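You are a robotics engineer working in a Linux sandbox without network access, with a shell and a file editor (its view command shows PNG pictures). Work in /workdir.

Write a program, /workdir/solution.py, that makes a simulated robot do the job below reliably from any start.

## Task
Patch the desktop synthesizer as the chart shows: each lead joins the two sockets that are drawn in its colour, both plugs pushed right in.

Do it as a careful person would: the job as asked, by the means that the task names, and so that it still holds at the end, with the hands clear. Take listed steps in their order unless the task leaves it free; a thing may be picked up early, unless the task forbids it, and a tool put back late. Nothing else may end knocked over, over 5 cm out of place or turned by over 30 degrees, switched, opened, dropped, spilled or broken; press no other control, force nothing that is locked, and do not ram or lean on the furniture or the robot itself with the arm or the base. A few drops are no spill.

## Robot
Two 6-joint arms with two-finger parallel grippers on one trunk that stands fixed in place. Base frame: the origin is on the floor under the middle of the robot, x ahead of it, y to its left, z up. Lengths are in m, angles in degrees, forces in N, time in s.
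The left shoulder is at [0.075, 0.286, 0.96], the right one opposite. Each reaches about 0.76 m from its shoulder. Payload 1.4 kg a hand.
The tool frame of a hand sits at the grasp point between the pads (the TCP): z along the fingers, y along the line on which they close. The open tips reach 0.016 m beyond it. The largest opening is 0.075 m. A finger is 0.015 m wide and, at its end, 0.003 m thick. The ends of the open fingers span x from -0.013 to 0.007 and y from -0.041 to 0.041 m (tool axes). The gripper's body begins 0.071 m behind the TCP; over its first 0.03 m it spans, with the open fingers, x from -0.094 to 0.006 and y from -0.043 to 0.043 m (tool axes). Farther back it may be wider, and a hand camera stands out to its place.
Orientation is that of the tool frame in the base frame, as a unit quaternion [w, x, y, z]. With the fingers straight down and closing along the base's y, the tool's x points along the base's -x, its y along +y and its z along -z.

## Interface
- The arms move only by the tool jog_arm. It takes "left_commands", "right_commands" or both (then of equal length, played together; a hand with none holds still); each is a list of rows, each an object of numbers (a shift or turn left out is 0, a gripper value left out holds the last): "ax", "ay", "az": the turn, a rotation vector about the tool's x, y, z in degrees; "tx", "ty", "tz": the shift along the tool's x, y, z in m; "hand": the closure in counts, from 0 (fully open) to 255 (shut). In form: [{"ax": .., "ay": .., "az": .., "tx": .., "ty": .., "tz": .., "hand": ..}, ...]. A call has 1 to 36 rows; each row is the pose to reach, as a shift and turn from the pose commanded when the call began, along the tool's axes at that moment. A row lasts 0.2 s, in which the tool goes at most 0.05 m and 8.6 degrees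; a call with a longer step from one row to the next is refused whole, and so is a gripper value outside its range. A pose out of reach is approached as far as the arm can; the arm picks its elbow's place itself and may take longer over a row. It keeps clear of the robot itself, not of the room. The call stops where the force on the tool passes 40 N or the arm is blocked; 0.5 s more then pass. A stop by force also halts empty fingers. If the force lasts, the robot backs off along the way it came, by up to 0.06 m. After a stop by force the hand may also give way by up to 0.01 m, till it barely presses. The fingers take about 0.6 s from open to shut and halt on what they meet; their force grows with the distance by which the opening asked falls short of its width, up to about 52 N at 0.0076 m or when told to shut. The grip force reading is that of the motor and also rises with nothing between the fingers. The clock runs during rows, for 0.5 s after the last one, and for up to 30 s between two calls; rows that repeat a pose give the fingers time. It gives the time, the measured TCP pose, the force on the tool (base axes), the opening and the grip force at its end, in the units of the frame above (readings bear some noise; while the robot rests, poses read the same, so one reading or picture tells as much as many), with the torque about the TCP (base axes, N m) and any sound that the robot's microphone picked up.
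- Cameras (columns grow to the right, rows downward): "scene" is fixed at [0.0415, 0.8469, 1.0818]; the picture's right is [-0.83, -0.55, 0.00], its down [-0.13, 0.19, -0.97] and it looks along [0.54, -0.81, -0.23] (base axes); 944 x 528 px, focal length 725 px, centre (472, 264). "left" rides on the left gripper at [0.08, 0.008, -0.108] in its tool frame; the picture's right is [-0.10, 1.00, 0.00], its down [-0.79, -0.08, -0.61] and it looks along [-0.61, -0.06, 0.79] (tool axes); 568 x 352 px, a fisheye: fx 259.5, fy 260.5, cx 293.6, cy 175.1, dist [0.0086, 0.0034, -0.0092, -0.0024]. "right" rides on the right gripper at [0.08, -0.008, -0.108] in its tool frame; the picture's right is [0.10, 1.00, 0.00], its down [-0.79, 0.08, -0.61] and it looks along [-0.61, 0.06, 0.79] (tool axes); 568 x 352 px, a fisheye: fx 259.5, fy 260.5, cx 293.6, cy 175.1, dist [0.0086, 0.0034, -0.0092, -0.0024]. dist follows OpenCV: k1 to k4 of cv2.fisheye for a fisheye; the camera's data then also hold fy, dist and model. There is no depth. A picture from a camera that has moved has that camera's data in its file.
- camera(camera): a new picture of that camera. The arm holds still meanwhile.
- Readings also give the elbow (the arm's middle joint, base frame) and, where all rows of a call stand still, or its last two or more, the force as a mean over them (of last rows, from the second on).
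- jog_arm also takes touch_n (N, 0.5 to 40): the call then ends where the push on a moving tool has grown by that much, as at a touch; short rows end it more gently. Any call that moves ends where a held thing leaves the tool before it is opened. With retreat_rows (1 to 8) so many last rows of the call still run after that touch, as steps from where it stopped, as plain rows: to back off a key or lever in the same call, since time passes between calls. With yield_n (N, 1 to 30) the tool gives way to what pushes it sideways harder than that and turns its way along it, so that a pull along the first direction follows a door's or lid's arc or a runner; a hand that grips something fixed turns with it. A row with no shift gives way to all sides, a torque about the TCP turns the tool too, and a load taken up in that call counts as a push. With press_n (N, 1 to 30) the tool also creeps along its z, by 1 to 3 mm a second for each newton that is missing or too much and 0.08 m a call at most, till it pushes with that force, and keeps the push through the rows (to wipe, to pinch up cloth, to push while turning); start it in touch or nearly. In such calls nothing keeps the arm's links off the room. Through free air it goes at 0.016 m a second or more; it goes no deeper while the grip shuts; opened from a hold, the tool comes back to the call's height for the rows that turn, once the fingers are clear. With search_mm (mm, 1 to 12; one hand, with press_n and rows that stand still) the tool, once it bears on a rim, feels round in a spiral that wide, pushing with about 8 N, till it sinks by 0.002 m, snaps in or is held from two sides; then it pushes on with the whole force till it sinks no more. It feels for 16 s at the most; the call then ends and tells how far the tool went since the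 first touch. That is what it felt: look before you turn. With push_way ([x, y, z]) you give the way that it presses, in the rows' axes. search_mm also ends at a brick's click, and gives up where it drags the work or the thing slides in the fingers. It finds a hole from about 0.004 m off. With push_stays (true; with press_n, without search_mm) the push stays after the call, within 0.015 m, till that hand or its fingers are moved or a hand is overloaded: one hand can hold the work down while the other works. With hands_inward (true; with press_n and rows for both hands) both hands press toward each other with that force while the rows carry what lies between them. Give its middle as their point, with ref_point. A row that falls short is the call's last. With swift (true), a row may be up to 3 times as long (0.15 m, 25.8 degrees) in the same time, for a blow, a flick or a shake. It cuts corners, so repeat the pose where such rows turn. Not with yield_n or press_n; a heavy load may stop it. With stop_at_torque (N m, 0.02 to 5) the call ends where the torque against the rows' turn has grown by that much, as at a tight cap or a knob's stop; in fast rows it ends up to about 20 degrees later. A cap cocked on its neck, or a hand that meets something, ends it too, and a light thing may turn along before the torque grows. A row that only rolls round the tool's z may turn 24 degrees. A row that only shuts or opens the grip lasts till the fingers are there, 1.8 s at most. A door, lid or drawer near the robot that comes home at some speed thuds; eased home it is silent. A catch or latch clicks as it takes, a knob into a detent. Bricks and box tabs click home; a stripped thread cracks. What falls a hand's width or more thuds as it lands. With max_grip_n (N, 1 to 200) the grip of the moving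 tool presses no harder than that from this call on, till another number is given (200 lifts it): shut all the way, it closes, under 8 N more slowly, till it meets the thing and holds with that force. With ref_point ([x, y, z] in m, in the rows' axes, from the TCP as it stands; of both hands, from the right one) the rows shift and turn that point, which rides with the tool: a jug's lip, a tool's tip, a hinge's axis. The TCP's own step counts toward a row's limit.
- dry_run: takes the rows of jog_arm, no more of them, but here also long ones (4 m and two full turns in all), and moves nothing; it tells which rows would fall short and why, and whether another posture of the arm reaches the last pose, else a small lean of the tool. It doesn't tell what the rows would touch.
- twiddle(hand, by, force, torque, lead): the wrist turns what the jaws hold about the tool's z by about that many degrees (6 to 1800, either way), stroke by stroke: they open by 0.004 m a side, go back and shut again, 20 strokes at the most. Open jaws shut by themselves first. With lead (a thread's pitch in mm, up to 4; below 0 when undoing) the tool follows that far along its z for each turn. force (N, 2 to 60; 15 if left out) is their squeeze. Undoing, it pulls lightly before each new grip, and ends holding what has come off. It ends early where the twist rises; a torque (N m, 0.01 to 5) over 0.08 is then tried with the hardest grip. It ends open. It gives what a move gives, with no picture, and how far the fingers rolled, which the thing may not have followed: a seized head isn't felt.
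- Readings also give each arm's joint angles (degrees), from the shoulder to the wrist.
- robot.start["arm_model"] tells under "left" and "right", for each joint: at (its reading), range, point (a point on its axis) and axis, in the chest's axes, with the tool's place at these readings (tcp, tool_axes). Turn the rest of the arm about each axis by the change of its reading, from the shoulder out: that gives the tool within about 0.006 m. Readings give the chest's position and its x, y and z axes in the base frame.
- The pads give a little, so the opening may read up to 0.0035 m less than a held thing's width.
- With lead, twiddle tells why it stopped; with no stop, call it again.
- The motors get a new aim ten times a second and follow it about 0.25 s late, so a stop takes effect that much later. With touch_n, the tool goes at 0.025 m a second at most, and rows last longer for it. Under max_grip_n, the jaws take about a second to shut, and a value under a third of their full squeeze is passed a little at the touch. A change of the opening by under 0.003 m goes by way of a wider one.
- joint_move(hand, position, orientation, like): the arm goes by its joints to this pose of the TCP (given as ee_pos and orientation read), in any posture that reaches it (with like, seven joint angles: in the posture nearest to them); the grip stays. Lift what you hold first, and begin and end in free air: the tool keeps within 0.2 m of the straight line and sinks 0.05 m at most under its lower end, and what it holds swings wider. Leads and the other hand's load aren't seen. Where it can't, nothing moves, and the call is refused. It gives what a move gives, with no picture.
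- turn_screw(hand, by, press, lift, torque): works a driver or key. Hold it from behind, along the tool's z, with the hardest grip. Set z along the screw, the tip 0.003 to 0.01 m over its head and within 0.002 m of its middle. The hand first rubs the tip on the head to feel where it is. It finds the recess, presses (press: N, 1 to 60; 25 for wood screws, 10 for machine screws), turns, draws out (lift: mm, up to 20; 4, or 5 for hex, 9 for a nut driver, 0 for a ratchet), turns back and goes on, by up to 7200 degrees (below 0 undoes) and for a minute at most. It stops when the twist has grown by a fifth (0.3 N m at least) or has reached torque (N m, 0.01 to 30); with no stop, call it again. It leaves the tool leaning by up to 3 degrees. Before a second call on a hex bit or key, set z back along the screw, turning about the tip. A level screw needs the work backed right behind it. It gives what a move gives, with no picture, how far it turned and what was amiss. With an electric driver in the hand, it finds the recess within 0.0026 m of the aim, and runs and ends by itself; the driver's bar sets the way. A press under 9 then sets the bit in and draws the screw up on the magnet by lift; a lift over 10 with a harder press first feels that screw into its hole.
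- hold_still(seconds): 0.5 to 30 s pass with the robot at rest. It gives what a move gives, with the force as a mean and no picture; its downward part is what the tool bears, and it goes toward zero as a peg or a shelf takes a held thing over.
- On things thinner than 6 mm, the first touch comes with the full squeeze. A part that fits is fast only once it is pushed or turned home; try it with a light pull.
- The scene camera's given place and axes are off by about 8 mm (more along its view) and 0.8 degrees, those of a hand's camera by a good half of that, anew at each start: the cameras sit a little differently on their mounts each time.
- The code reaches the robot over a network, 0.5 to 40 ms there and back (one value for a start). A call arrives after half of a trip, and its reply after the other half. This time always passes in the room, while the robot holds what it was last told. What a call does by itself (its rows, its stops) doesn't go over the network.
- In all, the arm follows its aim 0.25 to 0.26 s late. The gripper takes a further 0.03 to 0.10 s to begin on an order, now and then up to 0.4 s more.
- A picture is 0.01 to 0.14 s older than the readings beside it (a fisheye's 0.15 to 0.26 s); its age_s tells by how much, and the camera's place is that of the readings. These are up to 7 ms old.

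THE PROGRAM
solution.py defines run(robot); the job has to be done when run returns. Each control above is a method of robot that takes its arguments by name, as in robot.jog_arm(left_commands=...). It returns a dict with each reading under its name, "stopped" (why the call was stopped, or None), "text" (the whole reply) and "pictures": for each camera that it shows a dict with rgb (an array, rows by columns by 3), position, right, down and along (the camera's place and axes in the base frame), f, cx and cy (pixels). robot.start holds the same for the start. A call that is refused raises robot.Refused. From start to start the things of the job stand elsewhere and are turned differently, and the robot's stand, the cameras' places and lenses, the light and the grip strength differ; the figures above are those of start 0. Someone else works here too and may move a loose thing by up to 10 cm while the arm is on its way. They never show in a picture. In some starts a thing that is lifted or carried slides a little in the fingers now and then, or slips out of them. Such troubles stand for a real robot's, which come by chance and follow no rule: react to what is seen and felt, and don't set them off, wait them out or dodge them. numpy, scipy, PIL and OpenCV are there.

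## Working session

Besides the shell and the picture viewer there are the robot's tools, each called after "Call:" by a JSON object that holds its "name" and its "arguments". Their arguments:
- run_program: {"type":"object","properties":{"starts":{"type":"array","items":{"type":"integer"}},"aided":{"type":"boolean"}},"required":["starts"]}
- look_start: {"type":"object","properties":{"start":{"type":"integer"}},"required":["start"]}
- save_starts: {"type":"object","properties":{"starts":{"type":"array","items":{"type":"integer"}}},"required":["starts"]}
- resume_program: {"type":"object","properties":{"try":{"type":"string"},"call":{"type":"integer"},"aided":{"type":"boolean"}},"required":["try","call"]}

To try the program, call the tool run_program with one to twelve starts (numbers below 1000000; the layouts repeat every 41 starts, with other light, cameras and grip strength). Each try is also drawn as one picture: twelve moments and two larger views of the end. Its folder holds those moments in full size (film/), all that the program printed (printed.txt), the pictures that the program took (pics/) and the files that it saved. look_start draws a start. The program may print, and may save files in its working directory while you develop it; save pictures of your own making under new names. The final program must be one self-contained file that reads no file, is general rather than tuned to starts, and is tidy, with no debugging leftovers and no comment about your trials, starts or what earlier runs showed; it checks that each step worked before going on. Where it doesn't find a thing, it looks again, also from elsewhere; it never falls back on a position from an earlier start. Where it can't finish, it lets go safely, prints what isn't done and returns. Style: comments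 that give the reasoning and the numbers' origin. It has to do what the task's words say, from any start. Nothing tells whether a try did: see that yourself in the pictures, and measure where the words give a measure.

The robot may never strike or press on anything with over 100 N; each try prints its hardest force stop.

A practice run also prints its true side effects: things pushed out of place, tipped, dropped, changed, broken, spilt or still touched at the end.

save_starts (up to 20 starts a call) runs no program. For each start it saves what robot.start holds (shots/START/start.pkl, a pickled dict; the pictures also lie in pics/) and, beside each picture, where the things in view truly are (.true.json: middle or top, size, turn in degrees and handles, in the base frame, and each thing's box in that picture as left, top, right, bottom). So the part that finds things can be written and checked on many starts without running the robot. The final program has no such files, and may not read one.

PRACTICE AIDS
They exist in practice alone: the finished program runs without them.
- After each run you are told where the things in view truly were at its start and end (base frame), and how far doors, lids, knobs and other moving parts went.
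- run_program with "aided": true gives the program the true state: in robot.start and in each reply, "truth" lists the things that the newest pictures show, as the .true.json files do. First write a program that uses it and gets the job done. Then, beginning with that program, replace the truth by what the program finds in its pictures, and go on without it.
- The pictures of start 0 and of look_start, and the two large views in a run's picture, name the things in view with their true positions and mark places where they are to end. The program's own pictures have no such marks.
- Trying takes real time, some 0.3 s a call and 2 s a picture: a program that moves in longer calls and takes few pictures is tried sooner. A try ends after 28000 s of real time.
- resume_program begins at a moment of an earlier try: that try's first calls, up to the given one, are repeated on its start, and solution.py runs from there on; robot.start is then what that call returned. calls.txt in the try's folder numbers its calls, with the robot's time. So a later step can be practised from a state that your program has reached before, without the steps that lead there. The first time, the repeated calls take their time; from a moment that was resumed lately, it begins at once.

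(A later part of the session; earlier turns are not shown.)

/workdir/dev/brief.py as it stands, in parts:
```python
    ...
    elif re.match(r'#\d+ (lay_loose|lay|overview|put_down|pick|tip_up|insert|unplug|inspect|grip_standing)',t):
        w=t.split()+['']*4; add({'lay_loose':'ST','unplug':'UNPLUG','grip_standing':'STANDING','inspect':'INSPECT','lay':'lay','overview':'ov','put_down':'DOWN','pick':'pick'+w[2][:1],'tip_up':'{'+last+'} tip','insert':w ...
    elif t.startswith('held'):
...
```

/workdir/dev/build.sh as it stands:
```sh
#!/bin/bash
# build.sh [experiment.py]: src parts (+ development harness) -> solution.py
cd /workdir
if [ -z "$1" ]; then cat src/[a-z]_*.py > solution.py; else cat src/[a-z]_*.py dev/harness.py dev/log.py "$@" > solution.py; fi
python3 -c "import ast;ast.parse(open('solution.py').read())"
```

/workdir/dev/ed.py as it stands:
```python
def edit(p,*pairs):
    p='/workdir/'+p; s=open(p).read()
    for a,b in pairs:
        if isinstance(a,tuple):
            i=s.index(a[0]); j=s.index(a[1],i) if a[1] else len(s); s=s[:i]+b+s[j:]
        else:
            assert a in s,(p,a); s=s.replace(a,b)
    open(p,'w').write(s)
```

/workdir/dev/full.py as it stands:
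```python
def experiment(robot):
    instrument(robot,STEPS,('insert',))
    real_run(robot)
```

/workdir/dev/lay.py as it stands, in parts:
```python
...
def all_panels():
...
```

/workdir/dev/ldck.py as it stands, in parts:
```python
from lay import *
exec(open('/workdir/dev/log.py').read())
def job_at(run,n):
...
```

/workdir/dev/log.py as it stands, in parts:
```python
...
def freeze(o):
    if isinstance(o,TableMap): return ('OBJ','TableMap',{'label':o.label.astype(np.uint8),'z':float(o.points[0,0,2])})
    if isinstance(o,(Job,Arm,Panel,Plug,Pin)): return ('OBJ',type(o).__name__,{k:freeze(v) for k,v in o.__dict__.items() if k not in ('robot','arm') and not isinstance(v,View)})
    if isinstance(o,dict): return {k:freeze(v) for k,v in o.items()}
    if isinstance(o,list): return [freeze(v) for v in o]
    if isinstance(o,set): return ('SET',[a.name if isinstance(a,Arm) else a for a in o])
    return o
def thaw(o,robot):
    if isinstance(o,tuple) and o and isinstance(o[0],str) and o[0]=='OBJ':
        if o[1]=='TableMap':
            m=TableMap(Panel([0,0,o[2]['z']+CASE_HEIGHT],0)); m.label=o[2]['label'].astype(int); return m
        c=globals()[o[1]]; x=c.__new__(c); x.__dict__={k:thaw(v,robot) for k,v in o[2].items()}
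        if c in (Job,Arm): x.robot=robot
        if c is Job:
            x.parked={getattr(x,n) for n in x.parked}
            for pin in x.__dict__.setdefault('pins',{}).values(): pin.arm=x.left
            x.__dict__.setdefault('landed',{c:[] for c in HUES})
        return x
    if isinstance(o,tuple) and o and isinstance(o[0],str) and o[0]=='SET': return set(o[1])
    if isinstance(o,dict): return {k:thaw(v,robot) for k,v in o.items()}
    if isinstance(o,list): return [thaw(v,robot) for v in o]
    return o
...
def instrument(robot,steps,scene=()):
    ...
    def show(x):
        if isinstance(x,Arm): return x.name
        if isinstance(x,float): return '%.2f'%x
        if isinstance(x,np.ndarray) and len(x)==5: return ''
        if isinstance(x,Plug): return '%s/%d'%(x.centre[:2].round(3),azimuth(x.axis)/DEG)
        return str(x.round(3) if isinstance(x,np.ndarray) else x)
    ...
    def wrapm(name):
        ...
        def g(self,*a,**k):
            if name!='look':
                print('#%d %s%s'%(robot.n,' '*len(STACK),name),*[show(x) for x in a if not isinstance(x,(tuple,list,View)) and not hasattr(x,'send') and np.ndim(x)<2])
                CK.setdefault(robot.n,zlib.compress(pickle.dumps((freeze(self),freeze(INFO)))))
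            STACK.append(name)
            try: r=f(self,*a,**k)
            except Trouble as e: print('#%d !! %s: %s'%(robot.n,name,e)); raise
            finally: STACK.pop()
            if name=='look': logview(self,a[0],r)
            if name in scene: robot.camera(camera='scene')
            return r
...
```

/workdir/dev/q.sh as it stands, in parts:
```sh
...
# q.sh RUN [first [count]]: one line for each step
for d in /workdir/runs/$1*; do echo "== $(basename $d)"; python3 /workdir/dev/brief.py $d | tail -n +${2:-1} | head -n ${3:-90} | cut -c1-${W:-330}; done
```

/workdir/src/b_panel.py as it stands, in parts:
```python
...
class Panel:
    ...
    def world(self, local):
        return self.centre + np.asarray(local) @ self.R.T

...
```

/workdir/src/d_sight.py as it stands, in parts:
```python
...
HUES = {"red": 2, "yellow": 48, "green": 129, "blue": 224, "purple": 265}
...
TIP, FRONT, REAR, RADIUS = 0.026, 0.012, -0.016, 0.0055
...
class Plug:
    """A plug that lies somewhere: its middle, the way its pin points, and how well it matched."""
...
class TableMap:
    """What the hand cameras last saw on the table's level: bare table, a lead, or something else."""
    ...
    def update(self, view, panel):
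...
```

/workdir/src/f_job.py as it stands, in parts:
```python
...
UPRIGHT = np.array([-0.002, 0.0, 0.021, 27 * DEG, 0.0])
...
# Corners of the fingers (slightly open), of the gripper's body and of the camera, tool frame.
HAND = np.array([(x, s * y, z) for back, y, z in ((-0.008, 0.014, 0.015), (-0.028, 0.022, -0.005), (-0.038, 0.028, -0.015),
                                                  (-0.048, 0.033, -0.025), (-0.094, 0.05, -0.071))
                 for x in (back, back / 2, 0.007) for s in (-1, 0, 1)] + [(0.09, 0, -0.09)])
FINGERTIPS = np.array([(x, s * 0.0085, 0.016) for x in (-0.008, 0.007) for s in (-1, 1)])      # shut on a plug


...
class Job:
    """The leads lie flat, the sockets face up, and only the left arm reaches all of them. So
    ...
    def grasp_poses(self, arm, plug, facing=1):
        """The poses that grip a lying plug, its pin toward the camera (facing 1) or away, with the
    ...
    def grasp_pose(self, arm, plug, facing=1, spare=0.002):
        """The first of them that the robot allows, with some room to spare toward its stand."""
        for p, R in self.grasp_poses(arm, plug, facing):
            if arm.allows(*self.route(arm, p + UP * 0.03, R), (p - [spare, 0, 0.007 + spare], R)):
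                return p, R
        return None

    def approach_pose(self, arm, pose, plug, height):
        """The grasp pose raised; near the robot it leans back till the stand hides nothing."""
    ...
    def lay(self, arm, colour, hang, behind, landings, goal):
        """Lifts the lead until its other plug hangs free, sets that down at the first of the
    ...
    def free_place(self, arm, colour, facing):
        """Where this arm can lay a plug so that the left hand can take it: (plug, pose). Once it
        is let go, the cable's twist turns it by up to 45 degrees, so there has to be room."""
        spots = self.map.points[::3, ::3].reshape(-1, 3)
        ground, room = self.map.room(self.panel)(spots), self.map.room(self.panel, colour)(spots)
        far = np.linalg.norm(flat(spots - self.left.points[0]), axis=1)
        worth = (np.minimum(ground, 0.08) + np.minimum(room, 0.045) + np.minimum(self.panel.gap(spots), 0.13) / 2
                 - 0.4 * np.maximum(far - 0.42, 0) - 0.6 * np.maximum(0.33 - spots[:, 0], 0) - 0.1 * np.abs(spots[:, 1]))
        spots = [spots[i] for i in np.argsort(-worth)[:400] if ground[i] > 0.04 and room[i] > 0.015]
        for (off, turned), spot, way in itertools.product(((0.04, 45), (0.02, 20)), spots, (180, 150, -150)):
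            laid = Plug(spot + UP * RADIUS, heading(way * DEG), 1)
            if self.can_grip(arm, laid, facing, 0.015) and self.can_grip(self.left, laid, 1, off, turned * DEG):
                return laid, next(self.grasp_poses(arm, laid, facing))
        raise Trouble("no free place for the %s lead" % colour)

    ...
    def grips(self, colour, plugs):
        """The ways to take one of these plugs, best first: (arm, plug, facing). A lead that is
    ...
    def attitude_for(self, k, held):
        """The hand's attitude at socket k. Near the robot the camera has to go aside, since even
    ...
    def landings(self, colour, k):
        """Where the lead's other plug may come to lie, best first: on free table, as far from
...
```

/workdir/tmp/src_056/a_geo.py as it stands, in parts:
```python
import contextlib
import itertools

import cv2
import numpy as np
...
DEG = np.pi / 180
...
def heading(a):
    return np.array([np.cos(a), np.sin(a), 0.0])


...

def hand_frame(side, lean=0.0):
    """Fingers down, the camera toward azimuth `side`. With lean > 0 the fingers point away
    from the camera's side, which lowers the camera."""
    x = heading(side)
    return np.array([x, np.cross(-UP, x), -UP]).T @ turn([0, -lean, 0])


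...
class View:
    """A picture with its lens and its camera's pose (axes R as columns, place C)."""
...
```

```bash
cd /workdir; cat src/d_sight.py
```

```text
# ---------------------------------------------------------------- colours, the chart, plugs

# Hues of the five plastics once the grey table is taken as white. They scatter by about 4
# degrees; wood and the orange things on the table lie near 22, between red and yellow.
HUES = {"red": 2, "yellow": 48, "green": 129, "blue": 224, "purple": 265}


def table_white(views, panel):
    """The camera's colour for grey: that of the table just before and beside the case."""
    grid = panel.world(ground_grid(-UP * CASE_HEIGHT, 0.24, 0.005)).reshape(-1, 3)
    grid = grid[(np.abs(panel.gap(grid) - 0.04) < 0.02) & (panel.local(grid)[:, 1] < 0)]
    seen = np.vstack([sample(v.rgb.astype(np.float32), v.pixel(grid), 0) for v in views])
    seen = seen[seen.sum(1) > 0.6 * np.percentile(seen.sum(1), 90)]
    return np.median(seen, 0)


def chroma(view, colour):
    """Each pixel's colourfulness as a complex number; this plastic's hue lies along the real axis."""
    rgb = cv2.GaussianBlur(view.rgb.astype(np.float32), (0, 0), 0.6) / view.white.astype(np.float32)
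    r, g, b = np.moveaxis(rgb, -1, 0)
    return ((r - (g + b) / 2) + 0.866j * (g - b)) / (rgb.max(-1) + 0.1) * np.exp(-1j * HUES[colour] * DEG)


def coverage(view, colour):
    """For each pixel, how surely (0 to 1) it shows this plastic. The plastics' saturation is
    0.35 to 0.65, that of the cream panel under 0.15."""
    c = chroma(view, colour)
    near_hue = np.clip((17 * DEG + 0.015 / (np.abs(c) + 0.01) - np.abs(np.angle(c))) / (8 * DEG), 0, 1)
    return (np.clip((c.real - 0.12) / 0.24, 0, 1) * near_hue).astype(np.float32)


def thick_places(cover, least):
    """Coloured spots at least `least` px in radius that stand free: (places, radii), widest first."""
    depth = cv2.distanceTransform((cover > 0.45).astype(np.uint8), cv2.DIST_L2, 5)
    depth = cv2.GaussianBlur(depth, (0, 0), 0.8)
    rows, columns = np.nonzero((depth >= least) & (depth >= cv2.dilate(depth, np.ones((9, 9)))))
    places, radii = np.stack([columns, rows], 1).astype(float), depth[rows, columns]
    free = [np.mean(around(cover, at, 2 * r + 3)) < 0.4 for at, r in zip(places, radii)]
    order = [i for i in np.argsort(-radii) if free[i]][:60]
    return places[order], radii[order]


def around(image, at, radius):
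    angles = np.arange(24) * np.pi / 12
    return sample(image, at + radius * np.stack([np.cos(angles), np.sin(angles)], 1), 0)


def chart_link(view, colour, near):
    """A colour's two discs on the chart: one on the dark stripe, one lower down on the light
    paper, and a line between them, within 0.35 m of `near`. Returns their pixels, or None."""
    tint = chroma(view, colour).real.astype(np.float32)
    places, radii = thick_places(coverage(view, colour), 1.8)
    close = np.linalg.norm(np.cross(view.ray(places), near - view.C), axis=1) < 0.35
    places, radii = places[close], radii[close]
    rings = [np.median(around(view.grey, at, 2 * r + 3)) for at, r in zip(places, radii)]
    ground = np.array(rings) / view.white.mean()      # the paper is about as light as the table
    rise = view.ray(places)[:, 2]
    best = (0, None)
    for i, j in itertools.permutations(range(len(places)), 2):
        size, length = min(radii[i], radii[j]), np.linalg.norm(places[i] - places[j])
        if (ground[j] > max(0.7, 1.5 * ground[i]) and rise[i] > rise[j] and 4 < length / size < 35
                and max(radii[i], radii[j]) < 1.7 * size):
            way = np.linspace(places[i], places[j], 30)
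            across = unit(places[j] - places[i])[::-1] * [1, -1]
            line = np.max([sample(tint, way + k * across, 0) for k in (-1, 0, 1)], 0)
            aside = np.max([sample(tint, way + k * (size + 4) * across, 0) for k in (-1, 1)], 0)
            stands_out = np.mean(line - aside > 0.06)
            if stands_out > 0.7 and size * stands_out > best[0]:
                best = (size * stands_out, places[[i, j]])
    return best[1]


def read_chart(view, panel):
    """Which sockets each colour joins: {colour: (output, input)}, or None if not legible.

    The discs lie on the chart's grid of two rows by eight. Every way of numbering them is
    tried; the right one fits a square-angled grid whose dark stripe ends beside the outer
    columns."""
    links = [chart_link(view, colour, panel.world([0, 0.25, 0.08])) for colour in HUES]
    if any(link is None for link in links):
        return None
    pixels = np.array(links).transpose(1, 0, 2)
    rays = view.ray(pixels)
    ahead = unit(rays.sum((0, 1)))
    right = unit(np.cross(ahead, UP))
    axes = np.array([right, np.cross(ahead, right), ahead])
    seen = rays @ axes.T
    seen = seen[..., :2] / seen[..., 2:]
    rank = np.argsort(np.argsort(seen[..., 0]))
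    # The stripe ends 0.62 columns beyond the outer sockets: points on both sides of both ends.
    ends = np.array([[[(3.5 + s * (4.12 + d), row, 1) for row in np.linspace(-0.3, 0.3, 7)]
                      for d in (-0.17, 0.13)] for s in (-1, 1)])
    best = (0.3, None)
    for outputs, inputs in itertools.product(itertools.combinations(range(8), 5), repeat=2):
        columns = np.array([np.array(outputs)[rank[0]], np.array(inputs)[rank[1]]])
        grid = np.stack([columns, np.repeat([[0], [1]], 5, 1), np.ones((2, 5))], -1).reshape(-1, 3)
        H = cv2.findHomography(grid[:, :2], seen.reshape(-1, 2))[0]
        if H is None:
            continue
        H = axes.T @ H
        miss = np.abs(view.pixel(view.C + grid @ H.T) - pixels.reshape(-1, 2)).max()
        if miss < 3 and abs(unit(H[:, 0]) @ unit(H[:, 1])) < 0.3:
            tone = np.median(sample(view.log, view.pixel(view.C + ends @ H.T)), -1)
            step = np.nansum(tone[:, 1] - tone[:, 0])
            if step > best[0]:
                best = (step, columns)
    if best[1] is None:
        return None
    return {colour: (int(back), 8 + int(front)) for colour, (back, front) in zip(HUES, best[1].T)}


# A plug along its axis, from the middle of its 52 mm: the pin's tip, and the front and rear of
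# the 11 mm body. Behind that, a taper of 10 mm leads to the cable.
TIP, FRONT, REAR, RADIUS = 0.026, 0.012, -0.016, 0.0055
PIN = TIP - FRONT


def plug_pattern():
    """Test points just inside and outside a plug's outline: (along the axis, across it, toward
    the front rim's far side; in m) and their weights, + where it is coloured, - where not."""
    rows = []
    for s in (-1, 1):
        for along in range(-14, 11, 4):
            rows += [(along, 4.2 * s, 0, 1), (along, 6.9 * s, 0, -1)]
        rows += [(10.5, 3 * s, 4.4, 3), (13.5, 3 * s, 4.4, -3), (18, 3 * s, 4.4, -1.5), (23, 2 * s, 0, -1),
                 (5, 1.5 * s, 0, 1), (-8, 1.5 * s, 0, 1), (-20, 2.6 * s, 0, 1), (-21, 5.6 * s, 0, -1),
                 (-26, 4.4 * s, 0, -1), (-27, 0.3 * s, 0, 1.5), (-32, 4.8 * s, 0, -1)]
    rows = np.array(rows, float)
    return rows[:, :3] * 1e-3, rows[:, 3] / rows[rows[:, 3] > 0, 3].sum()


PLUG_POINTS, PLUG_WEIGHTS = plug_pattern()


def fine_outline():
    """Pairs of test points astride those parts of a plug's outline that tell its length, and that
    also show between the fingers; their weights, and which of them belong to the pin."""
    rows = []
    for s in (-1, 1):
        rows += [(11.9, s * 5.3 * np.sin(a), 5.3 * np.cos(a), 0.8, 0, 1.5) for a in (0.2, 0.5, 0.8)]
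        rows += [(-16 - d, s * (4.2 - 0.19 * d), 0, 0, s * 0.55, 1) for d in (2, 4, 6, 7.5, 8.5)]
        rows += [(-15.7, s * 4.9, -1.5, -1, 0, 1), (-25.3, s * 2.3, -0.8, -1.2, 0, 3), (-28, s * 1.6, 0, 0, s * 0.55, 1)]
        rows += [(d, s * 1.75, 0, 0, s * 0.7, 0.6) for d in (19, 22)] + [(26.4, s * 0.5, 0, 1, 0, 1.5)]
    rows = np.array(rows, float)
    points, step = rows[:, :3] * 1e-3, np.c_[rows[:, 3:5], 0 * rows[:, 0]] * 1e-3
    return np.vstack([points - step, points + step]), rows[:, 5] / rows[:, 5].sum(), rows[:, 0] > 12


OUTLINE, OUTLINE_WEIGHTS, ON_PIN = fine_outline()


def outline_points(view, pattern, centres, axes):
    """Where a pattern's test points lie for plugs at these poses."""
    sight = unit(centres - view.C)
    across = unit(np.cross(axes, sight))
    rim = np.cross(across, axes) * -np.sign((axes * sight).sum(-1, keepdims=True))
    return centres[:, None] + pattern @ np.stack([axes, across, rim], 1)


def plug_match(view, cover, centres, axes):
    """How well plugs at these poses fit the coloured area: 1 for a perfect fit."""
    return sample(cover, view.pixel(outline_points(view, PLUG_POINTS, centres, axes)), 0) @ PLUG_WEIGHTS


def darkness_image(views):
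    """Every plastic is dark in at least one of red, green and blue. Of several views from the
    same hand, the brightest shows what it holds against the clearest ground."""
    image = np.max([(v.rgb / v.white).min(-1) for v in views], 0)
    return cv2.GaussianBlur(image.astype(np.float32), (0, 0), 0.5)


def outline_match(view, image, centres, axes):
    """The mean step in brightness across the outline; the shiny pin's may go either way."""
    inner, outer = np.split(sample(image, view.pixel(outline_points(view, OUTLINE, centres, axes)), 0), 2, axis=1)
    return np.where(ON_PIN, np.abs(outer - inner), outer - inner) @ OUTLINE_WEIGHTS


def climb(score, x, steps, rounds=7):
    """Pattern search for the maximum of a function that scores many rows of parameters at once."""
    offsets = np.array(list(itertools.product((-1, 0, 1), repeat=len(x))))
    for _ in range(rounds):
        for _ in range(4):
            values = score(x + offsets * steps)
            x = x + offsets[values.argmax()] * steps
            if values.max() <= values[len(values) // 2]:
                break
        steps = np.multiply(steps, 0.6)
    return x, float(values.max())


class Plug:
    """A plug that lies somewhere: its middle, the way its pin points, and how well it matched."""

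    def __init__(self, centre, axis, score):
        self.centre, self.axis, self.score = centre, axis, score


def fit_plug(view, cover, image, uv, level, known):
    """The plug that best fits the coloured spot at uv, and lies with its axis near this level."""
    at, sight = view.on_level(uv, level), view.ray(uv) / -view.ray(uv)[2]

    def poses(x):
        # The cable may hold a plug's rear up; the plug then rests on its pin's tip.
        ahead, dip = x[:, 2], np.abs(x[:, 3])
        axes = np.stack([np.cos(ahead) * np.cos(dip), np.sin(ahead) * np.cos(dip), -np.sin(dip)], 1)
        rise = np.maximum(FRONT * np.sin(dip), TIP * np.sin(dip) - 0.004)
        return at + x[:, :2] @ np.eye(3)[:2] - rise[:, None] * sight, axes

    def coarse(x):
        return plug_match(view, cover, *poses(x)) - 0.15 * np.abs(x[:, 3])

    def fine(x):
        return outline_match(view, image, *poses(x)) + 0.5 * plug_match(view, cover, *poses(x))

    tries = np.array([(*(heading(a)[:2] * s), a, 0) for a in np.arange(36) * 10 * DEG
                      for s in np.arange(-0.01, 0.0161, 0.002)])
    values, fits = coarse(tries), []
    # Where its rear is in shadow or hidden, it fits nearly as well turned about. Then the way
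    # counts that a clear view has shown before.
    for way in (1, -1):
        first = np.where(way * np.cos(tries[:, 2] - tries[values.argmax(), 2]) > 0, values, -1).argmax()
        x, value = climb(coarse, tries[first], [0.001, 0.001, 4 * DEG, 8 * DEG])
        rank = value
        if value > 0.5 and np.linalg.norm(at - view.C) < 0.22:      # so near, the outline's length tells the dip
            slid = np.array([(*(x[:2] + heading(x[2])[:2] * s), x[2], dip)
                             for s in np.arange(-0.006, 0.0061, 0.0005) for dip in np.arange(0, 46, 3) * DEG])
            x, rank = climb(fine, slid[fine(slid).argmax()], [0.0004, 0.0004, 2 * DEG, 2 * DEG], 4)
        centres, axes = poses(x[None])
        if any(p.score > 0.8 and np.linalg.norm(p.centre - at) < 0.03 and p.axis @ axes[0] > 0.6 for p in known):
            rank += 0.2
        fits.append((rank * (value > 0.5), Plug(centres[0], axes[0], value)))
    return max(fits, key=lambda fit: fit[0])[1]


def find_plugs(view, panel, colour, standing, known):
    """The plugs of a colour that lie on the table, best first. `standing` names sockets in which
    a plug of this colour stands. That is passed over, and so is all that shows against the panel
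    or behind it, where loops of cable and the chart's marks may look like plugs."""
    level = panel.table + RADIUS
    # A gleam may take the colour from one facet of the body, which is 4 mm wide.
    facet = 2 * round(0.002 * view.f[0] / np.linalg.norm(view.on_level(view.c, level) - view.C)) + 1
    disc = cv2.getStructuringElement(cv2.MORPH_ELLIPSE, (facet, facet))
    cover = cv2.morphologyEx(coverage(view, colour), cv2.MORPH_CLOSE, disc)
    image = 0.4 * np.log(darkness_image([view]) + 0.08)      # so that edges in shadow count as much
    for k in standing:
        foot, top = view.pixel(panel.world(SOCKETS[k] + [0 * UP, UP * 0.04]))
        width = 0.02 * view.f[0] / np.linalg.norm(panel.world(SOCKETS[k]) - view.C)
        cv2.line(cover, tuple(foot.astype(int)), tuple(top.astype(int)), 0, int(width) + 1)
    found = []
    for uv, radius in zip(*thick_places(cover, 1.6)):
        at = view.on_level(uv, level)
        distance, (x, y, _) = np.linalg.norm(at - view.C), panel.local(at)
        if panel.gap(view.on_level(uv, panel.centre[2])) < 0 or (abs(x) < CASE[0] and y > -CASE[1]):
            continue
        fitted = any(np.linalg.norm(at - plug.centre) < 0.022 and plug.score > 0.85 for plug in found)
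        if not fitted and distance < 0.6 and 0.0028 < radius * distance / view.f[0] < 0.008:
            found.append(fit_plug(view, cover, image, uv, level, known))
    found.sort(key=lambda plug: -plug.score)
    return [plug for i, plug in enumerate(found) if plug.score > 0.53
            and all(np.linalg.norm(flat(plug.centre - better.centre)) > 0.022 for better in found[:i])]


def stands_in(view, panel, k, colour):
    """Whether the view shows a plug of this colour upright in socket k, be it only half in. A
    cable that crosses an empty socket fits up to 0.2."""
    places = ground_grid(SOCKETS[k] + UP * FRONT, 0.002, 0.001).reshape(-1, 3)
    centres = panel.world(np.vstack([places + UP * raised for raised in (0, 0.004, 0.008)]))
    return plug_match(view, coverage(view, colour), centres, 0 * centres - UP).max() > 0.3


def held_axis(held):
    """A held plug is (x, y, z) of its middle in the tool frame, its angle from the tool's z
    toward x, and its skew toward y."""
    angle, skew = held[..., 3], held[..., 4]
    return np.stack([np.sin(angle) * np.cos(skew), np.sin(skew), np.cos(angle) * np.cos(skew)], -1)


def held_tip(held):
    return held[..., :3] + TIP * held_axis(held)


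def find_held_plug(views, guess, spread):
    """The plug between the fingers, and how well it matches. In their shadow its colour is lost,
    so its outline is used. The camera looks along the gap between the pads: the distance shows
    only in the plug's width and the angle in its length, hence the pull toward the guess."""
    image, (p, R) = darkness_image(views), views[-1].hand
    sight = unit(guess[:3] - (views[-1].C - p) @ R)
    axes = np.array([np.cross([0, 1, 0], sight), [0, 1, 0], sight])

    def pose(x):
        return guess + np.c_[x[:, :3] @ axes, x[:, 3:]]

    def match(held):
        return outline_match(views[-1], image, p + held[:, :3] @ R.T, held_axis(held) @ R.T)

    def score(x):
        return match(pose(x)) - 0.004 * (((pose(x) - guess) / spread) ** 2).sum(1)

    tries = np.array(list(itertools.product(np.arange(-15, 16) * 0.0007, np.arange(-2, 3) * 0.0005,
                                            np.arange(-2, 3) * 0.005, np.arange(-20, 21, 4) * DEG,
                                            np.arange(-1, 2) * 2.5 * DEG)))
    starts = tries[np.argsort(-score(tries))[:200:25]]
    x, _ = max((climb(score, x, [0.0004, 0.0003, 0.002, 2 * DEG, 1 * DEG], 4) for x in starts), key=lambda r: r[1])
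    return pose(x[None])[0], float(match(pose(x[None]))[0])


class TableMap:
    """What the hand cameras last saw on the table's level: bare table, a lead, or something else."""
    CELL, BARE, OTHER = 0.005, len(HUES), len(HUES) + 1

    def __init__(self, panel):
        self.points = ground_grid(np.array([0.45, 0.15, panel.table]), 0.6, self.CELL)
        self.label = np.full(self.points.shape[:2], self.OTHER)

    def update(self, view, panel):
        uv, steep = view.pixel(self.points), unit(view.C - self.points)[..., 2] > 0.45
        seen = view.shows(self.points) & steep & ~panel.hides(self.points, view.C, 0.008)
        rgb = cv2.GaussianBlur(view.rgb.astype(np.float32), (0, 0), 1.5) / view.white.astype(np.float32)
        rgb = sample(rgb, uv, 0)
        # The floor is brown, and darker than the table even where that lies in the arm's shadow.
        bare = (rgb.mean(-1) > 0.45) & (np.ptp(rgb, axis=-1) < 0.17 * rgb.max(-1))
        label = np.where(bare, self.BARE, self.OTHER)
        for i, colour in enumerate(HUES):
            lead = cv2.dilate((coverage(view, colour) > 0.4).astype(np.float32), np.ones((7, 7)))
            label[sample(lead, uv, 0) > 0] = i
        self.label[seen] = label[seen]

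    def room(self, panel, colour=None):
        """A function: how far points lie from the table's edge, the case, the chart and other
        things. With a colour, also from the leads of all other colours."""
        # Leads and specks of shadow are narrow; the floor, which may look yellow, is not.
        free = cv2.morphologyEx((self.label == self.BARE).astype(np.uint8), cv2.MORPH_CLOSE, np.ones((7, 7))) > 0
        if colour:
            free &= (self.label >= self.BARE) | (self.label == list(HUES).index(colour))
        local = panel.local(self.points)
        chart = (local[..., 1] > CASE[1]) & (np.abs(local[..., 0]) < 0.26)
        free &= (panel.gap(self.points) > 0) & ~chart
        distance = cv2.distanceTransform(free.astype(np.uint8), cv2.DIST_L2, 5) * self.CELL
        return lambda points: sample(distance, (points - self.points[0, 0])[..., :2] / self.CELL, 0)
```

```bash
cd /workdir; cat > tmp/e2.py <<'EOF'
exec(open('/workdir/dev/ed.py').read())
edit('src/a_geo.py',("import itertools\n","import itertools\nimport re\n"),
("def hand_frame(",'''def meet_level(points, eye, z):
    """Where the lines from these points to the eye cross height z."""
    return points + (eye - points) * (z - points[..., 2:]) / (eye - points)[..., 2:]


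def hand_frame('''))
edit('dev/log.py',
("""    if isinstance(o,list): return [freeze(v) for v in o]
""","""    if isinstance(o,list): return [freeze(v) for v in o if not (isinstance(v,tuple) and v and isinstance(v[0],Arm))]
"""),
("""            x.parked={getattr(x,n) for n in x.parked}
            for pin in x.__dict__.setdefault('pins',{}).values(): pin.arm=x.left
            x.__dict__.setdefault('landed',{c:[] for c in HUES})
""","""            x.parked={getattr(x,n) for n in x.parked}
            if 'pins' in x.__dict__:
                x.visited=set(x.pins); x.pin=None; x.landed=[]; x.missed=[]
            if x.pin: x.pin.arm=x.left
"""),
("""        if isinstance(x,float): return '%.2f'%x
""","""        if isinstance(x,float): return '%.2f'%x
        if isinstance(x,tuple): return '%d/%d'%(round(x[0]/DEG),round(x[1]/DEG)) if len(x)==2 and isinstance(x[0],float) else ''
"""),
("not isinstance(x,(tuple,list,View)) and not hasattr(x,'send') and np.ndim(x)<2]","(isinstance(x,tuple) or not isinstance(x,(list,View)) and not hasattr(x,'send') and np.ndim(x)<2)]"))
edit('dev/brief.py',("w[4]!='0.00'","w[4]!='0/0'"))
EOF
python3 tmp/e2.py; grep -n "swivel_for\|self.pins\|self.landed\[" src/*.py dev/*.py | cut -c1-150; awk 'length>120{print FILENAME": "FNR": "length}' src/*.py; grep -n "insert" dev/landed2.py dev/tipstat.py | cut -c1-200; grep -n "out of reach" runs/056_start1/printed.txt | head -3 | cut -c1-400
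```

```text
src/d_sight.py: 144: 121
src/f_job.py: 14: 123
src/f_job.py: 244: 123
src/f_job.py: 369: 121
dev/landed2.py:11:        m=re.match(r'#(\d+) +insert (\w+) (\d+) +(\S+)',l)
222:   |#373 left hand out of reach, approached as far as the arm can: row 3 (row 3: the arm would meet the robot's body; short by 0.004 m and 1.0 degrees)
223:   |#374 left hand out of reach, approached as far as the arm can: row 1 (row 1: the arm would meet the robot's body; short by 0.01 m and 2.0 degrees)
227:   |#377 left hand out of reach, approached as far as the arm can: row 1 (row 1: the arm would meet the robot's body; short by 0.02 m and 4.0 degrees)
```

```bash
cd /workdir; cat > tmp/e3.py <<'EOF'
exec(open('/workdir/dev/ed.py').read())
edit('src/d_sight.py',("""        rows += [(-15.7, s * 4.9, -1.5, -1, 0, 1), (-25.3, s * 2.3, -0.8, -1.2, 0, 3), (-28, s * 1.6, 0, 0, s * 0.55, 1)]
""","""        rows += [(-15.7, s * 4.9, -1.5, -1, 0, 1), (-25.3, s * 2.3, -0.8, -1.2, 0, 3)]
        rows += [(-28, s * 1.6, 0, 0, s * 0.55, 1)]
"""))
edit('src/f_job.py',(("HAND = np.array([(x","FINGERTIPS ="),"""HAND = np.array([(x, s * y, z)
                 for back, y, z in ((-0.008, 0.014, 0.015), (-0.028, 0.022, -0.005), (-0.038, 0.028, -0.015),
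                                    (-0.048, 0.033, -0.025), (-0.094, 0.05, -0.071))
                 for x in (back, back / 2, 0.007) for s in (-1, 0, 1)] + [(0.09, 0, -0.09)])
"""),
("""                 - 0.4 * np.maximum(far - 0.42, 0) - 0.6 * np.maximum(0.33 - spots[:, 0], 0) - 0.1 * np.abs(spots[:, 1]))
""","""                 - 0.4 * np.maximum(far - 0.42, 0) - 0.6 * np.maximum(0.33 - spots[:, 0], 0)
                 - 0.1 * np.abs(spots[:, 1]))
"""))
EOF
python3 tmp/e3.py
cat > dev/names.py <<'EOF'
import symtable,builtins,glob,ast,re
src=''.join(open(f).read() for f in sorted(glob.glob('/workdir/src/[a-z]_*.py')))
top=symtable.symtable(src,'s','exec'); G={s.get_name() for s in top.get_symbols() if s.is_assigned() or s.is_imported() or s.is_namespace()}|set(dir(builtins))
def walk(t):
    for s in t.get_symbols():
        if s.is_global() and s.is_referenced() and s.get_name() not in G: print('undefined',s.get_name(),'in',t.get_name())
        if t.get_type()=='function' and s.is_local() and s.is_assigned() and not s.is_referenced() and s.get_name()!='_' and not any(s.get_name() in c.get_identifiers() for c in t.get_children()): print('unused local',s.get_name(),'in',t.get_name())
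    for c in t.get_children(): walk(c)
walk(top)
tree=ast.parse(src); defs={n.name for n in ast.walk(tree) if isinstance(n,(ast.FunctionDef,ast.ClassDef))}
stores={n.attr for n in ast.walk(tree) if isinstance(n,ast.Attribute) and isinstance(n.ctx,ast.Store)}
loads={n.attr for n in ast.walk(tree) if isinstance(n,ast.Attribute) and isinstance(n.ctx,ast.Load)}|{n.id for n in ast.walk(tree) if isinstance(n,ast.Name) and isinstance(n.ctx,ast.Load)}
for n in ast.walk(tree):
    if isinstance(n,ast.Attribute) and isinstance(n.value,ast.Name) and n.value.id in('self','arm','panel','view','plug','job','other') and n.attr not in defs|stores|{'CELL','BARE','OTHER'}: print('unknown attr',n.value.id,n.attr,n.lineno)
print('never used:',sorted((defs|stores|{g for g in G if g.isupper()})-loads-{'__init__','run'}))
EOF
python3 dev/names.py
cat > dev/smoke.py <<'EOF'
exec(open('/workdir/dev/lay.py').read())
import time
class F(Fake):
    Refused=KeyError
    def dry_run(s,**k): return {'text':'ok'}
P=all_panels()
for n in (0,25,29,1):
    job=Job(F(n)); job.panel=P[n]; job.map=TableMap(job.panel); job.map.label[:]=TableMap.BARE; job.parked={job.right}
    t=time.time()
    print(n,[tuple(np.round(np.array(job.attitude_for(k,UPRIGHT))/DEG)) for k in (0,8,6,13)], 'held16',[tuple(np.round(np.array(job.attitude_for(k,UPRIGHT*[1,1,1,.6,1]))/DEG)) for k in (6,13)])
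    for d in (0.012,0.02,0.03,0.05):
        for way in (0,180):
            pl=Plug(job.panel.world([0,-0.085-d,-0.04+RADIUS]),heading(job.panel.yaw+way*DEG),1)
            g=next(job.grasp_poses(job.left,pl),None)
            print('  ',d,way,None if g is None else (g[1][:,2].round(2)),end='')
    print()
    l=next(job.landings('red',1)); print(l.centre, job.grasp_pose(job.left,l)[0], job.approach_pose(job.left,job.grasp_pose(job.left,l),l,0.06)[0], len(job.grips('red',[l])),'%.1fs'%(time.time()-t))
    job.map.update((lambda v:(setattr(v,'white',np.ones(3)*150),v)[1])(View(job.robot.start['pictures']['left'])),job.panel)
EOF
python3 dev/smoke.py
```

```text
unused local bright in register_fingers
unused local free in thick_places
unused local tint in chart_link
unused local way in chart_link
unused local across in chart_link
unused local s in read_chart
unused local d in read_chart
unused local places in stands_in
unused local goal in hover
unused local back in hover
never used: ['counts']
0 [(np.float64(0.0), np.float64(0.0)), (np.float64(0.0), np.float64(0.0)), (np.float64(0.0), np.float64(0.0)), (np.float64(0.0), np.float64(0.0))] held16 [(np.float64(0.0), np.float64(0.0)), (np.float64(0.0), np.float64(0.0))]
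   0.012 0 None   0.012 180 None   0.02 0 [ 0.37  0.03 -0.93]   0.02 180 [ 0.37  0.03 -0.93]   0.03 0 [ 0.21  0.01 -0.98]   0.03 180 [ 0.21  0.01 -0.98]   0.05 0 [ 0.  0. -1.]   0.05 180 [ 0.  0. -1.]
[0.31 0.38 0.75] [0.32 0.38 0.76] [0.32 0.38 0.82] 4 0.2s
25 [(np.float64(0.0), np.float64(0.0)), (np.float64(0.0), np.float64(0.0)), (np.float64(0.0), np.float64(0.0)), (np.float64(0.0), np.float64(0.0))] held16 [(np.float64(0.0), np.float64(4.0)), (np.float64(0.0), np.float64(0.0))]
   0.012 0 None   0.012 180 None   0.02 0 [ 0.34  0.15 -0.93]   0.02 180 [ 0.34  0.15 -0.93]   0.03 0 [ 0.19  0.08 -0.98]   0.03 180 [ 0.19  0.08 -0.98]   0.05 0 [ 0.  0. -1.]   0.05 180 [ 0.  0. -1.]
[0.36 0.32 0.75] [0.37 0.32 0.76] [0.37 0.32 0.82] 4 0.5s
29 [(np.float64(0.0), np.float64(0.0)), (np.float64(0.0), np.float64(0.0)), (np.float64(0.0), np.float64(0.0)), (np.float64(0.0), np.float64(0.0))] held16 [(np.float64(0.0), np.float64(4.0)), (np.float64(0.0), np.float64(0.0))]
   0.012 0 None   0.012 180 None   0.02 0 [ 0.37  0.04 -0.93]   0.02 180 [ 0.37  0.04 -0.93]   0.03 0 [ 0.21  0.02 -0.98]   0.03 180 [ 0.21  0.02 -0.98]   0.05 0 [ 0.  0. -1.]   0.05 180 [ 0.  0. -1.]
[0.36 0.27 0.75] [0.37 0.27 0.76] [0.37 0.27 0.82] 4 0.6s
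1 [(np.float64(0.0), np.float64(0.0)), (np.float64(0.0), np.float64(0.0)), (np.float64(0.0), np.float64(0.0)), (np.float64(0.0), np.float64(0.0))] held16 [(np.float64(0.0), np.float64(0.0)), (np.float64(0.0), np.float64(0.0))]
   0.012 0 None   0.012 180 None   0.02 0 None   0.02 180 [ 0.35  0.14 -0.93]   0.03 0 [ 0.24 -0.05 -0.97]   0.03 180 [ 0.19  0.08 -0.98]   0.05 0 [ 0.  0. -1.]   0.05 180 [ 0.  0. -1.]
[0.2  0.3  0.75] [0.21 0.3  0.76] [0.22 0.31 0.81] 4 0.3s
```

```bash
cd /workdir; dev/build.sh dev/full.py
```

```text
(no output)
```

Call:
{"name": "run_program", "arguments": {"starts": [66,70,42,56,64,52], "aided": true}}

```text
start 66: the program ran to its end; ended at 3260 s after 2181 calls; force stops 0; side effects: none; picture: runs/060_start66/film.png
truly, at the start (base frame, m): red patch lead middle [0.56, 0.004, 0.743]; red patch plug middle [0.384, -0.023, 0.745], turned -76.0 degrees; red patch plug middle [0.736, 0.031, 0.745], turned 103.0 degrees; blue patch lead middle [0.59, -0.078, 0.743]; blue patch plug middle [0.412, -0.076, 0.745], turned -86.0 degrees; blue patch plug middle [0.768, -0.079, 0.745], turned 93.0 degrees; green patch lead middle [0.595, -0.16, 0.743]; green patch plug middle [0.417, -0.16, 0.745], turned -84.0 degrees; green patch plug middle [0.773, -0.16, 0.745], turned 94.0 degrees; yellow patch lead middle [0.595, -0.185, 0.743]; yellow patch plug middle [0.417, -0.185, 0.745], turned -84.0 degrees; yellow patch plug middle [0.773, -0.185, 0.745], turned 95.0 degrees; purple patch lead middle [0.595, -0.21, 0.743]; purple patch plug middle [0.417, -0.21, 0.745], turned -84.0 degrees; purple patch plug middle [0.773, -0.21, 0.745], turned 95.0 degrees; desktop synthesizer middle [0.558, 0.304, 0.767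], turned -67.0 degrees
truly, at the end (base frame, m): red patch lead middle [0.543, 0.355, 0.815]; red patch plug middle [0.529, 0.394, 0.794], turned 29.0 degrees; red patch plug middle [0.491, 0.339, 0.794], turned 115.0 degrees; blue patch lead middle [0.599, 0.216, 0.811]; blue patch plug middle [0.598, 0.223, 0.794], turned 49.0 degrees; blue patch plug middle [0.532, 0.236, 0.794], turned 154.0 degrees; green patch lead middle [0.544, 0.27, 0.816]; green patch plug middle [0.57, 0.291, 0.794], turned 56.0 degrees; green patch plug middle [0.505, 0.305, 0.794], turned 112.0 degrees; yellow patch lead middle [0.598, 0.268, 0.84]; yellow patch plug middle [0.546, 0.202, 0.794], turned -56.0 degrees; yellow patch plug middle [0.584, 0.257, 0.794], turned 91.0 degrees; purple patch lead middle [0.523, 0.456, 0.825]; purple patch plug middle [0.515, 0.428, 0.794], turned 68.0 degrees; purple patch plug middle [0.463, 0.408, 0.794], turned -58.0 degrees; desktop synthesizer middle [0.556, 0.305, 0.767], turned -68.0 degrees

start 70: the program ran to its end; ended at 1268 s after 853 calls; force stops 0; side effects: none; picture: runs/060_start70/film.png
truly, at the start (base frame, m): red patch lead middle [0.485, -0.182, 0.744]; red patch plug middle [0.316, -0.127, 0.745], turned -98.0 degrees; red patch plug middle [0.655, -0.235, 0.745], turned 77.0 degrees; blue patch lead middle [0.492, -0.161, 0.743]; blue patch plug middle [0.316, -0.184, 0.745], turned -80.0 degrees; blue patch plug middle [0.669, -0.163, 0.745], turned 86.0 degrees; green patch lead middle [0.46, -0.297, 0.743]; green patch plug middle [0.283, -0.292, 0.745], turned -87.0 degrees; green patch plug middle [0.638, -0.303, 0.745], turned 91.0 degrees; yellow patch lead middle [0.495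, -0.335, 0.743]; yellow patch plug middle [0.317, -0.335, 0.745], turned -84.0 degrees; yellow patch plug middle [0.673, -0.335, 0.745], turned 95.0 degrees; purple patch lead middle [0.495, -0.36, 0.743]; purple patch plug middle [0.317, -0.36, 0.745], turned -84.0 degrees; purple patch plug middle [0.673, -0.36, 0.745], turned 95.0 degrees; desktop synthesizer middle [0.547, 0.193, 0.767], turned -84.0 degrees
truly, at the end (base frame, m): red patch lead middle [0.558, 0.237, 0.815]; red patch plug middle [0.551, 0.281, 0.794], turned 16.0 degrees; red patch plug middle [0.503, 0.233, 0.794], turned 103.0 degrees; blue patch lead middle [0.591, 0.084, 0.816]; blue patch plug middle [0.588, 0.099, 0.794], turned -8.0 degrees; blue patch plug middle [0.526, 0.125, 0.794], turned 52.0 degrees; green patch lead middle [0.578, 0.158, 0.809]; green patch plug middle [0.573, 0.172, 0.794], turned -78.0 degrees; green patch plug middle [0.511, 0.197, 0.794], turned 95.0 degrees; yellow patch lead middle [0.59, 0.14, 0.841]; yellow patch plug middle [0.533, 0.088, 0.794], turned -76.0 degrees; yellow patch plug middle [0.58, 0.136, 0.795], turned 101.0 degrees; purple patch lead middle [0.499, 0.32, 0.803]; purple patch plug middle [0.543, 0.317, 0.794], turned 56.0 degrees; purple patch plug middle [0.488, 0.306, 0.794], turned -74.0 degrees; desktop synthesizer middle [0.562, 0.189, 0.767], turned -78.0 degrees

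start 42: the program ran to its end; ended at 1135 s after 843 calls; force stops 0; side effects: none; picture: runs/060_start42/film.png
truly, at the start (base frame, m): red patch lead middle [0.394, -0.141, 0.743]; red patch plug middle [0.216, -0.143, 0.745], turned -85.0 degrees; red patch plug middle [0.572, -0.139, 0.745], turned 95.0 degrees; blue patch lead middle [0.395, -0.185, 0.743]; blue patch plug middle [0.217, -0.185, 0.745], turned -85.0 degrees; blue patch plug middle [0.573, -0.185, 0.745], turned 94.0 degrees; green patch lead middle [0.395, -0.21, 0.743]; green patch plug middle [0.217, -0.21, 0.745], turned -84.0 degrees; green patch plug middle [0.573, -0.21, 0.745], turned 94.0 degrees; yellow patch lead middle [0.395, -0.235, 0.743]; yellow patch plug middle [0.217, -0.235, 0.745], turned -84.0 degrees; yellow patch plug middle [0.573, -0.235, 0.745], turned 95.0 degrees; purple patch lead middle [0.395, -0.26, 0.743]; purple patch plug middle [0.217, -0.26, 0.745], turned -84.0 degrees; purple patch plug middle [0.573, -0.26, 0.745], turned 95.0 degrees; desktop synthesizer middle [0.396, 0.298, 0.767], turned -68.0 degrees
truly, at the end (base frame, m): red patch lead middle [0.361, 0.409, 0.827]; red patch plug middle [0.368, 0.387, 0.794], turned 60.0 degrees; red patch plug middle [0.33, 0.331, 0.794], turned -2.0 degrees; blue patch lead middle [0.44, 0.216, 0.813]; blue patch plug middle [0.437, 0.215, 0.794], turned 21.0 degrees; blue patch plug middle [0.371, 0.228, 0.794], turned -165.0 degrees; green patch lead middle [0.403, 0.287, 0.812]; green patch plug middle [0.41, 0.284, 0.794], turned 20.0 degrees; green patch plug middle [0.344, 0.297, 0.794], turned -165.0 degrees; yellow patch lead middle [0.408, 0.273, 0.838]; yellow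 patch plug middle [0.424, 0.249, 0.794], turned 66.0 degrees; yellow patch plug middle [0.385, 0.194, 0.794], turned 43.0 degrees; purple patch lead middle [0.342, 0.46, 0.842]; purple patch plug middle [0.302, 0.4, 0.794], turned 41.0 degrees; purple patch plug middle [0.354, 0.421, 0.794], turned 106.0 degrees; desktop synthesizer middle [0.395, 0.298, 0.767], turned -68.0 degrees

start 56: the program ran to its end; ended at 1294 s after 938 calls; force stops 1, the hardest at 40 N; side effects: none; picture: runs/060_start56/film.png
truly, at the start (base frame, m): red patch lead middle [0.445, -0.094, 0.743]; red patch plug middle [0.271, -0.056, 0.745], turned -97.0 degrees; red patch plug middle [0.619, -0.13, 0.745], turned 82.0 degrees; blue patch lead middle [0.437, -0.179, 0.743]; blue patch plug middle [0.259, -0.173, 0.745], turned -87.0 degrees; blue patch plug middle [0.615, -0.184, 0.745], turned 92.0 degrees; green patch lead middle [0.445, -0.21, 0.743]; green patch plug middle [0.267, -0.21, 0.745], turned -84.0 degrees; green patch plug middle [0.623, -0.21, 0.745], turned 94.0 degrees; yellow patch lead middle [0.445, -0.235, 0.743]; yellow patch plug middle [0.267, -0.235, 0.745], turned -84.0 degrees; yellow patch plug middle [0.623, -0.235, 0.745], turned 95.0 degrees; purple patch lead middle [0.445, -0.26, 0.743]; purple patch plug middle [0.267, -0.26, 0.745], turned -84.0 degrees; purple patch plug middle [0.623, -0.26, 0.745], turned 95.0 degrees; desktop synthesizer middle [0.403, 0.292, 0.767], turned -103.0 degrees
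truly, at the end (base frame, m): red patch lead middle [0.435, 0.382, 0.808]; red patch plug middle [0.432, 0.38, 0.797], turned 7.0 degrees; red patch plug middle [0.369, 0.357, 0.794], turned 130.0 degrees; blue patch lead middle [0.388, 0.179, 0.815]; blue patch plug middle [0.39, 0.2, 0.794], turned -122.0 degrees; blue patch plug middle [0.344, 0.249, 0.794], turned 74.0 degrees; green patch lead middle [0.382, 0.269, 0.816]; green patch plug middle [0.407, 0.272, 0.794], turned -101.0 degrees; green patch plug middle [0.361, 0.321, 0.794], turned -136.0 degrees; yellow patch lead middle [0.407, 0.202, 0.847]; yellow patch plug middle [0.335, 0.213, 0.794], turned -52.0 degrees; yellow patch plug middle [0.398, 0.236, 0.794], turned 10.0 degrees; purple patch lead middle [0.457, 0.408, 0.824]; purple patch plug middle [0.441, 0.416, 0.794], turned -103.0 degrees; purple patch plug middle [0.386, 0.429, 0.794], turned -97.0 degrees; desktop synthesizer middle [0.403, 0.292, 0.767], turned -103.0 degrees

start 64: the program ran to its end; ended at 1428 s after 956 calls; force stops 0; side effects: none; picture: runs/060_start64/film.png
truly, at the start (base frame, m): red patch lead middle [0.52, -0.194, 0.743]; red patch plug middle [0.342, -0.203, 0.745], turned -82.0 degrees; red patch plug middle [0.697, -0.185, 0.745], turned 97.0 degrees; blue patch lead middle [0.513, -0.137, 0.743]; blue patch plug middle [0.338, -0.168, 0.745], turned -75.0 degrees; blue patch plug middle [0.688, -0.105, 0.745], turned 104.0 degrees; green patch lead middle [0.545, -0.26, 0.743]; green patch plug middle [0.367, -0.26, 0.745], turned -84.0 degrees; green patch plug middle [0.723, -0.26, 0.745], turned 94.0 degrees; yellow patch lead middle [0.545, -0.285, 0.743];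 yellow patch plug middle [0.367, -0.285, 0.745], turned -84.0 degrees; yellow patch plug middle [0.723, -0.285, 0.745], turned 95.0 degrees; purple patch lead middle [0.545, -0.31, 0.743]; purple patch plug middle [0.367, -0.31, 0.745], turned -84.0 degrees; purple patch plug middle [0.723, -0.31, 0.745], turned 95.0 degrees; desktop synthesizer middle [0.526, 0.203, 0.767], turned -77.0 degrees
truly, at the end (base frame, m): red patch lead middle [0.505, 0.253, 0.807]; red patch plug middle [0.513, 0.295, 0.794], turned 16.0 degrees; red patch plug middle [0.467, 0.247, 0.794], turned -21.0 degrees; blue patch lead middle [0.561, 0.105, 0.815]; blue patch plug middle [0.554, 0.115, 0.794], turned 12.0 degrees; blue patch plug middle [0.491, 0.139, 0.794], turned 101.0 degrees; green patch lead middle [0.541, 0.183, 0.815]; green patch plug middle [0.538, 0.187, 0.794], turned -33.0 degrees; green patch plug middle [0.475, 0.211, 0.794], turned 179.0 degrees; yellow patch lead middle [0.571, 0.12, 0.831]; yellow patch plug middle [0.499, 0.103, 0.794], turned 13.0 degrees; yellow patch plug middle [0.546, 0.151, 0.794], turned 100.0 degrees; purple patch lead middle [0.531, 0.328, 0.829]; purple patch plug middle [0.505, 0.331, 0.794], turned -77.0 degrees; purple patch plug middle [0.451, 0.319, 0.794], turned -23.0 degrees; desktop synthesizer middle [0.526, 0.203, 0.767], turned -77.0 degrees

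start 52: the program ran to its end; ended at 1112 s after 767 calls; force stops 0; side effects: none; picture: runs/060_start52/film.png
truly, at the start (base frame, m): red patch lead middle [0.546, -0.178, 0.743]; red patch plug middle [0.374, -0.134, 0.745], turned -94.0 degrees; red patch plug middle [0.718, -0.22, 0.745], turned 86.0 degrees; blue patch lead middle [0.53, -0.183, 0.744]; blue patch plug middle [0.353, -0.196, 0.745], turned -93.0 degrees; blue patch plug middle [0.706, -0.161, 0.745], turned 98.0 degrees; green patch lead middle [0.545, -0.31, 0.743]; green patch plug middle [0.367, -0.31, 0.745], turned -84.0 degrees; green patch plug middle [0.723, -0.31, 0.745], turned 94.0 degrees; yellow patch lead middle [0.545, -0.335, 0.743]; yellow patch plug middle [0.367, -0.335, 0.745], turned -84.0 degrees; yellow patch plug middle [0.723, -0.335, 0.745], turned 95.0 degrees; purple patch lead middle [0.545, -0.36, 0.743]; purple patch plug middle [0.367, -0.36, 0.745], turned -84.0 degrees; purple patch plug middle [0.723, -0.36, 0.745], turned 95.0 degrees; desktop synthesizer middle [0.554, 0.209, 0.767], turned -81.0 degrees
truly, at the end (base frame, m): red patch lead middle [0.524, 0.287, 0.811]; red patch plug middle [0.548, 0.302, 0.794], turned 6.0 degrees; red patch plug middle [0.498, 0.257, 0.794], turned -169.0 degrees; blue patch lead middle [0.587, 0.114, 0.818]; blue patch plug middle [0.575, 0.119, 0.794], turned 8.0 degrees; blue patch plug middle [0.513, 0.148, 0.794], turned 97.0 degrees; green patch lead middle [0.567, 0.189, 0.814]; green patch plug middle [0.564, 0.192, 0.794], turned 7.0 degrees; green patch plug middle [0.503, 0.221, 0.794], turned 139.0 degrees; yellow patch lead middle [0.595, 0.13, 0.838]; yellow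 patch plug middle [0.519, 0.111, 0.794], turned 8.0 degrees; yellow patch plug middle [0.569, 0.155, 0.794], turned 97.0 degrees; purple patch lead middle [0.565, 0.343, 0.822]; purple patch plug middle [0.543, 0.339, 0.794], turned 7.0 degrees; purple patch plug middle [0.487, 0.331, 0.794], turned -118.0 degrees; desktop synthesizer middle [0.553, 0.209, 0.767], turned -82.0 degrees
```

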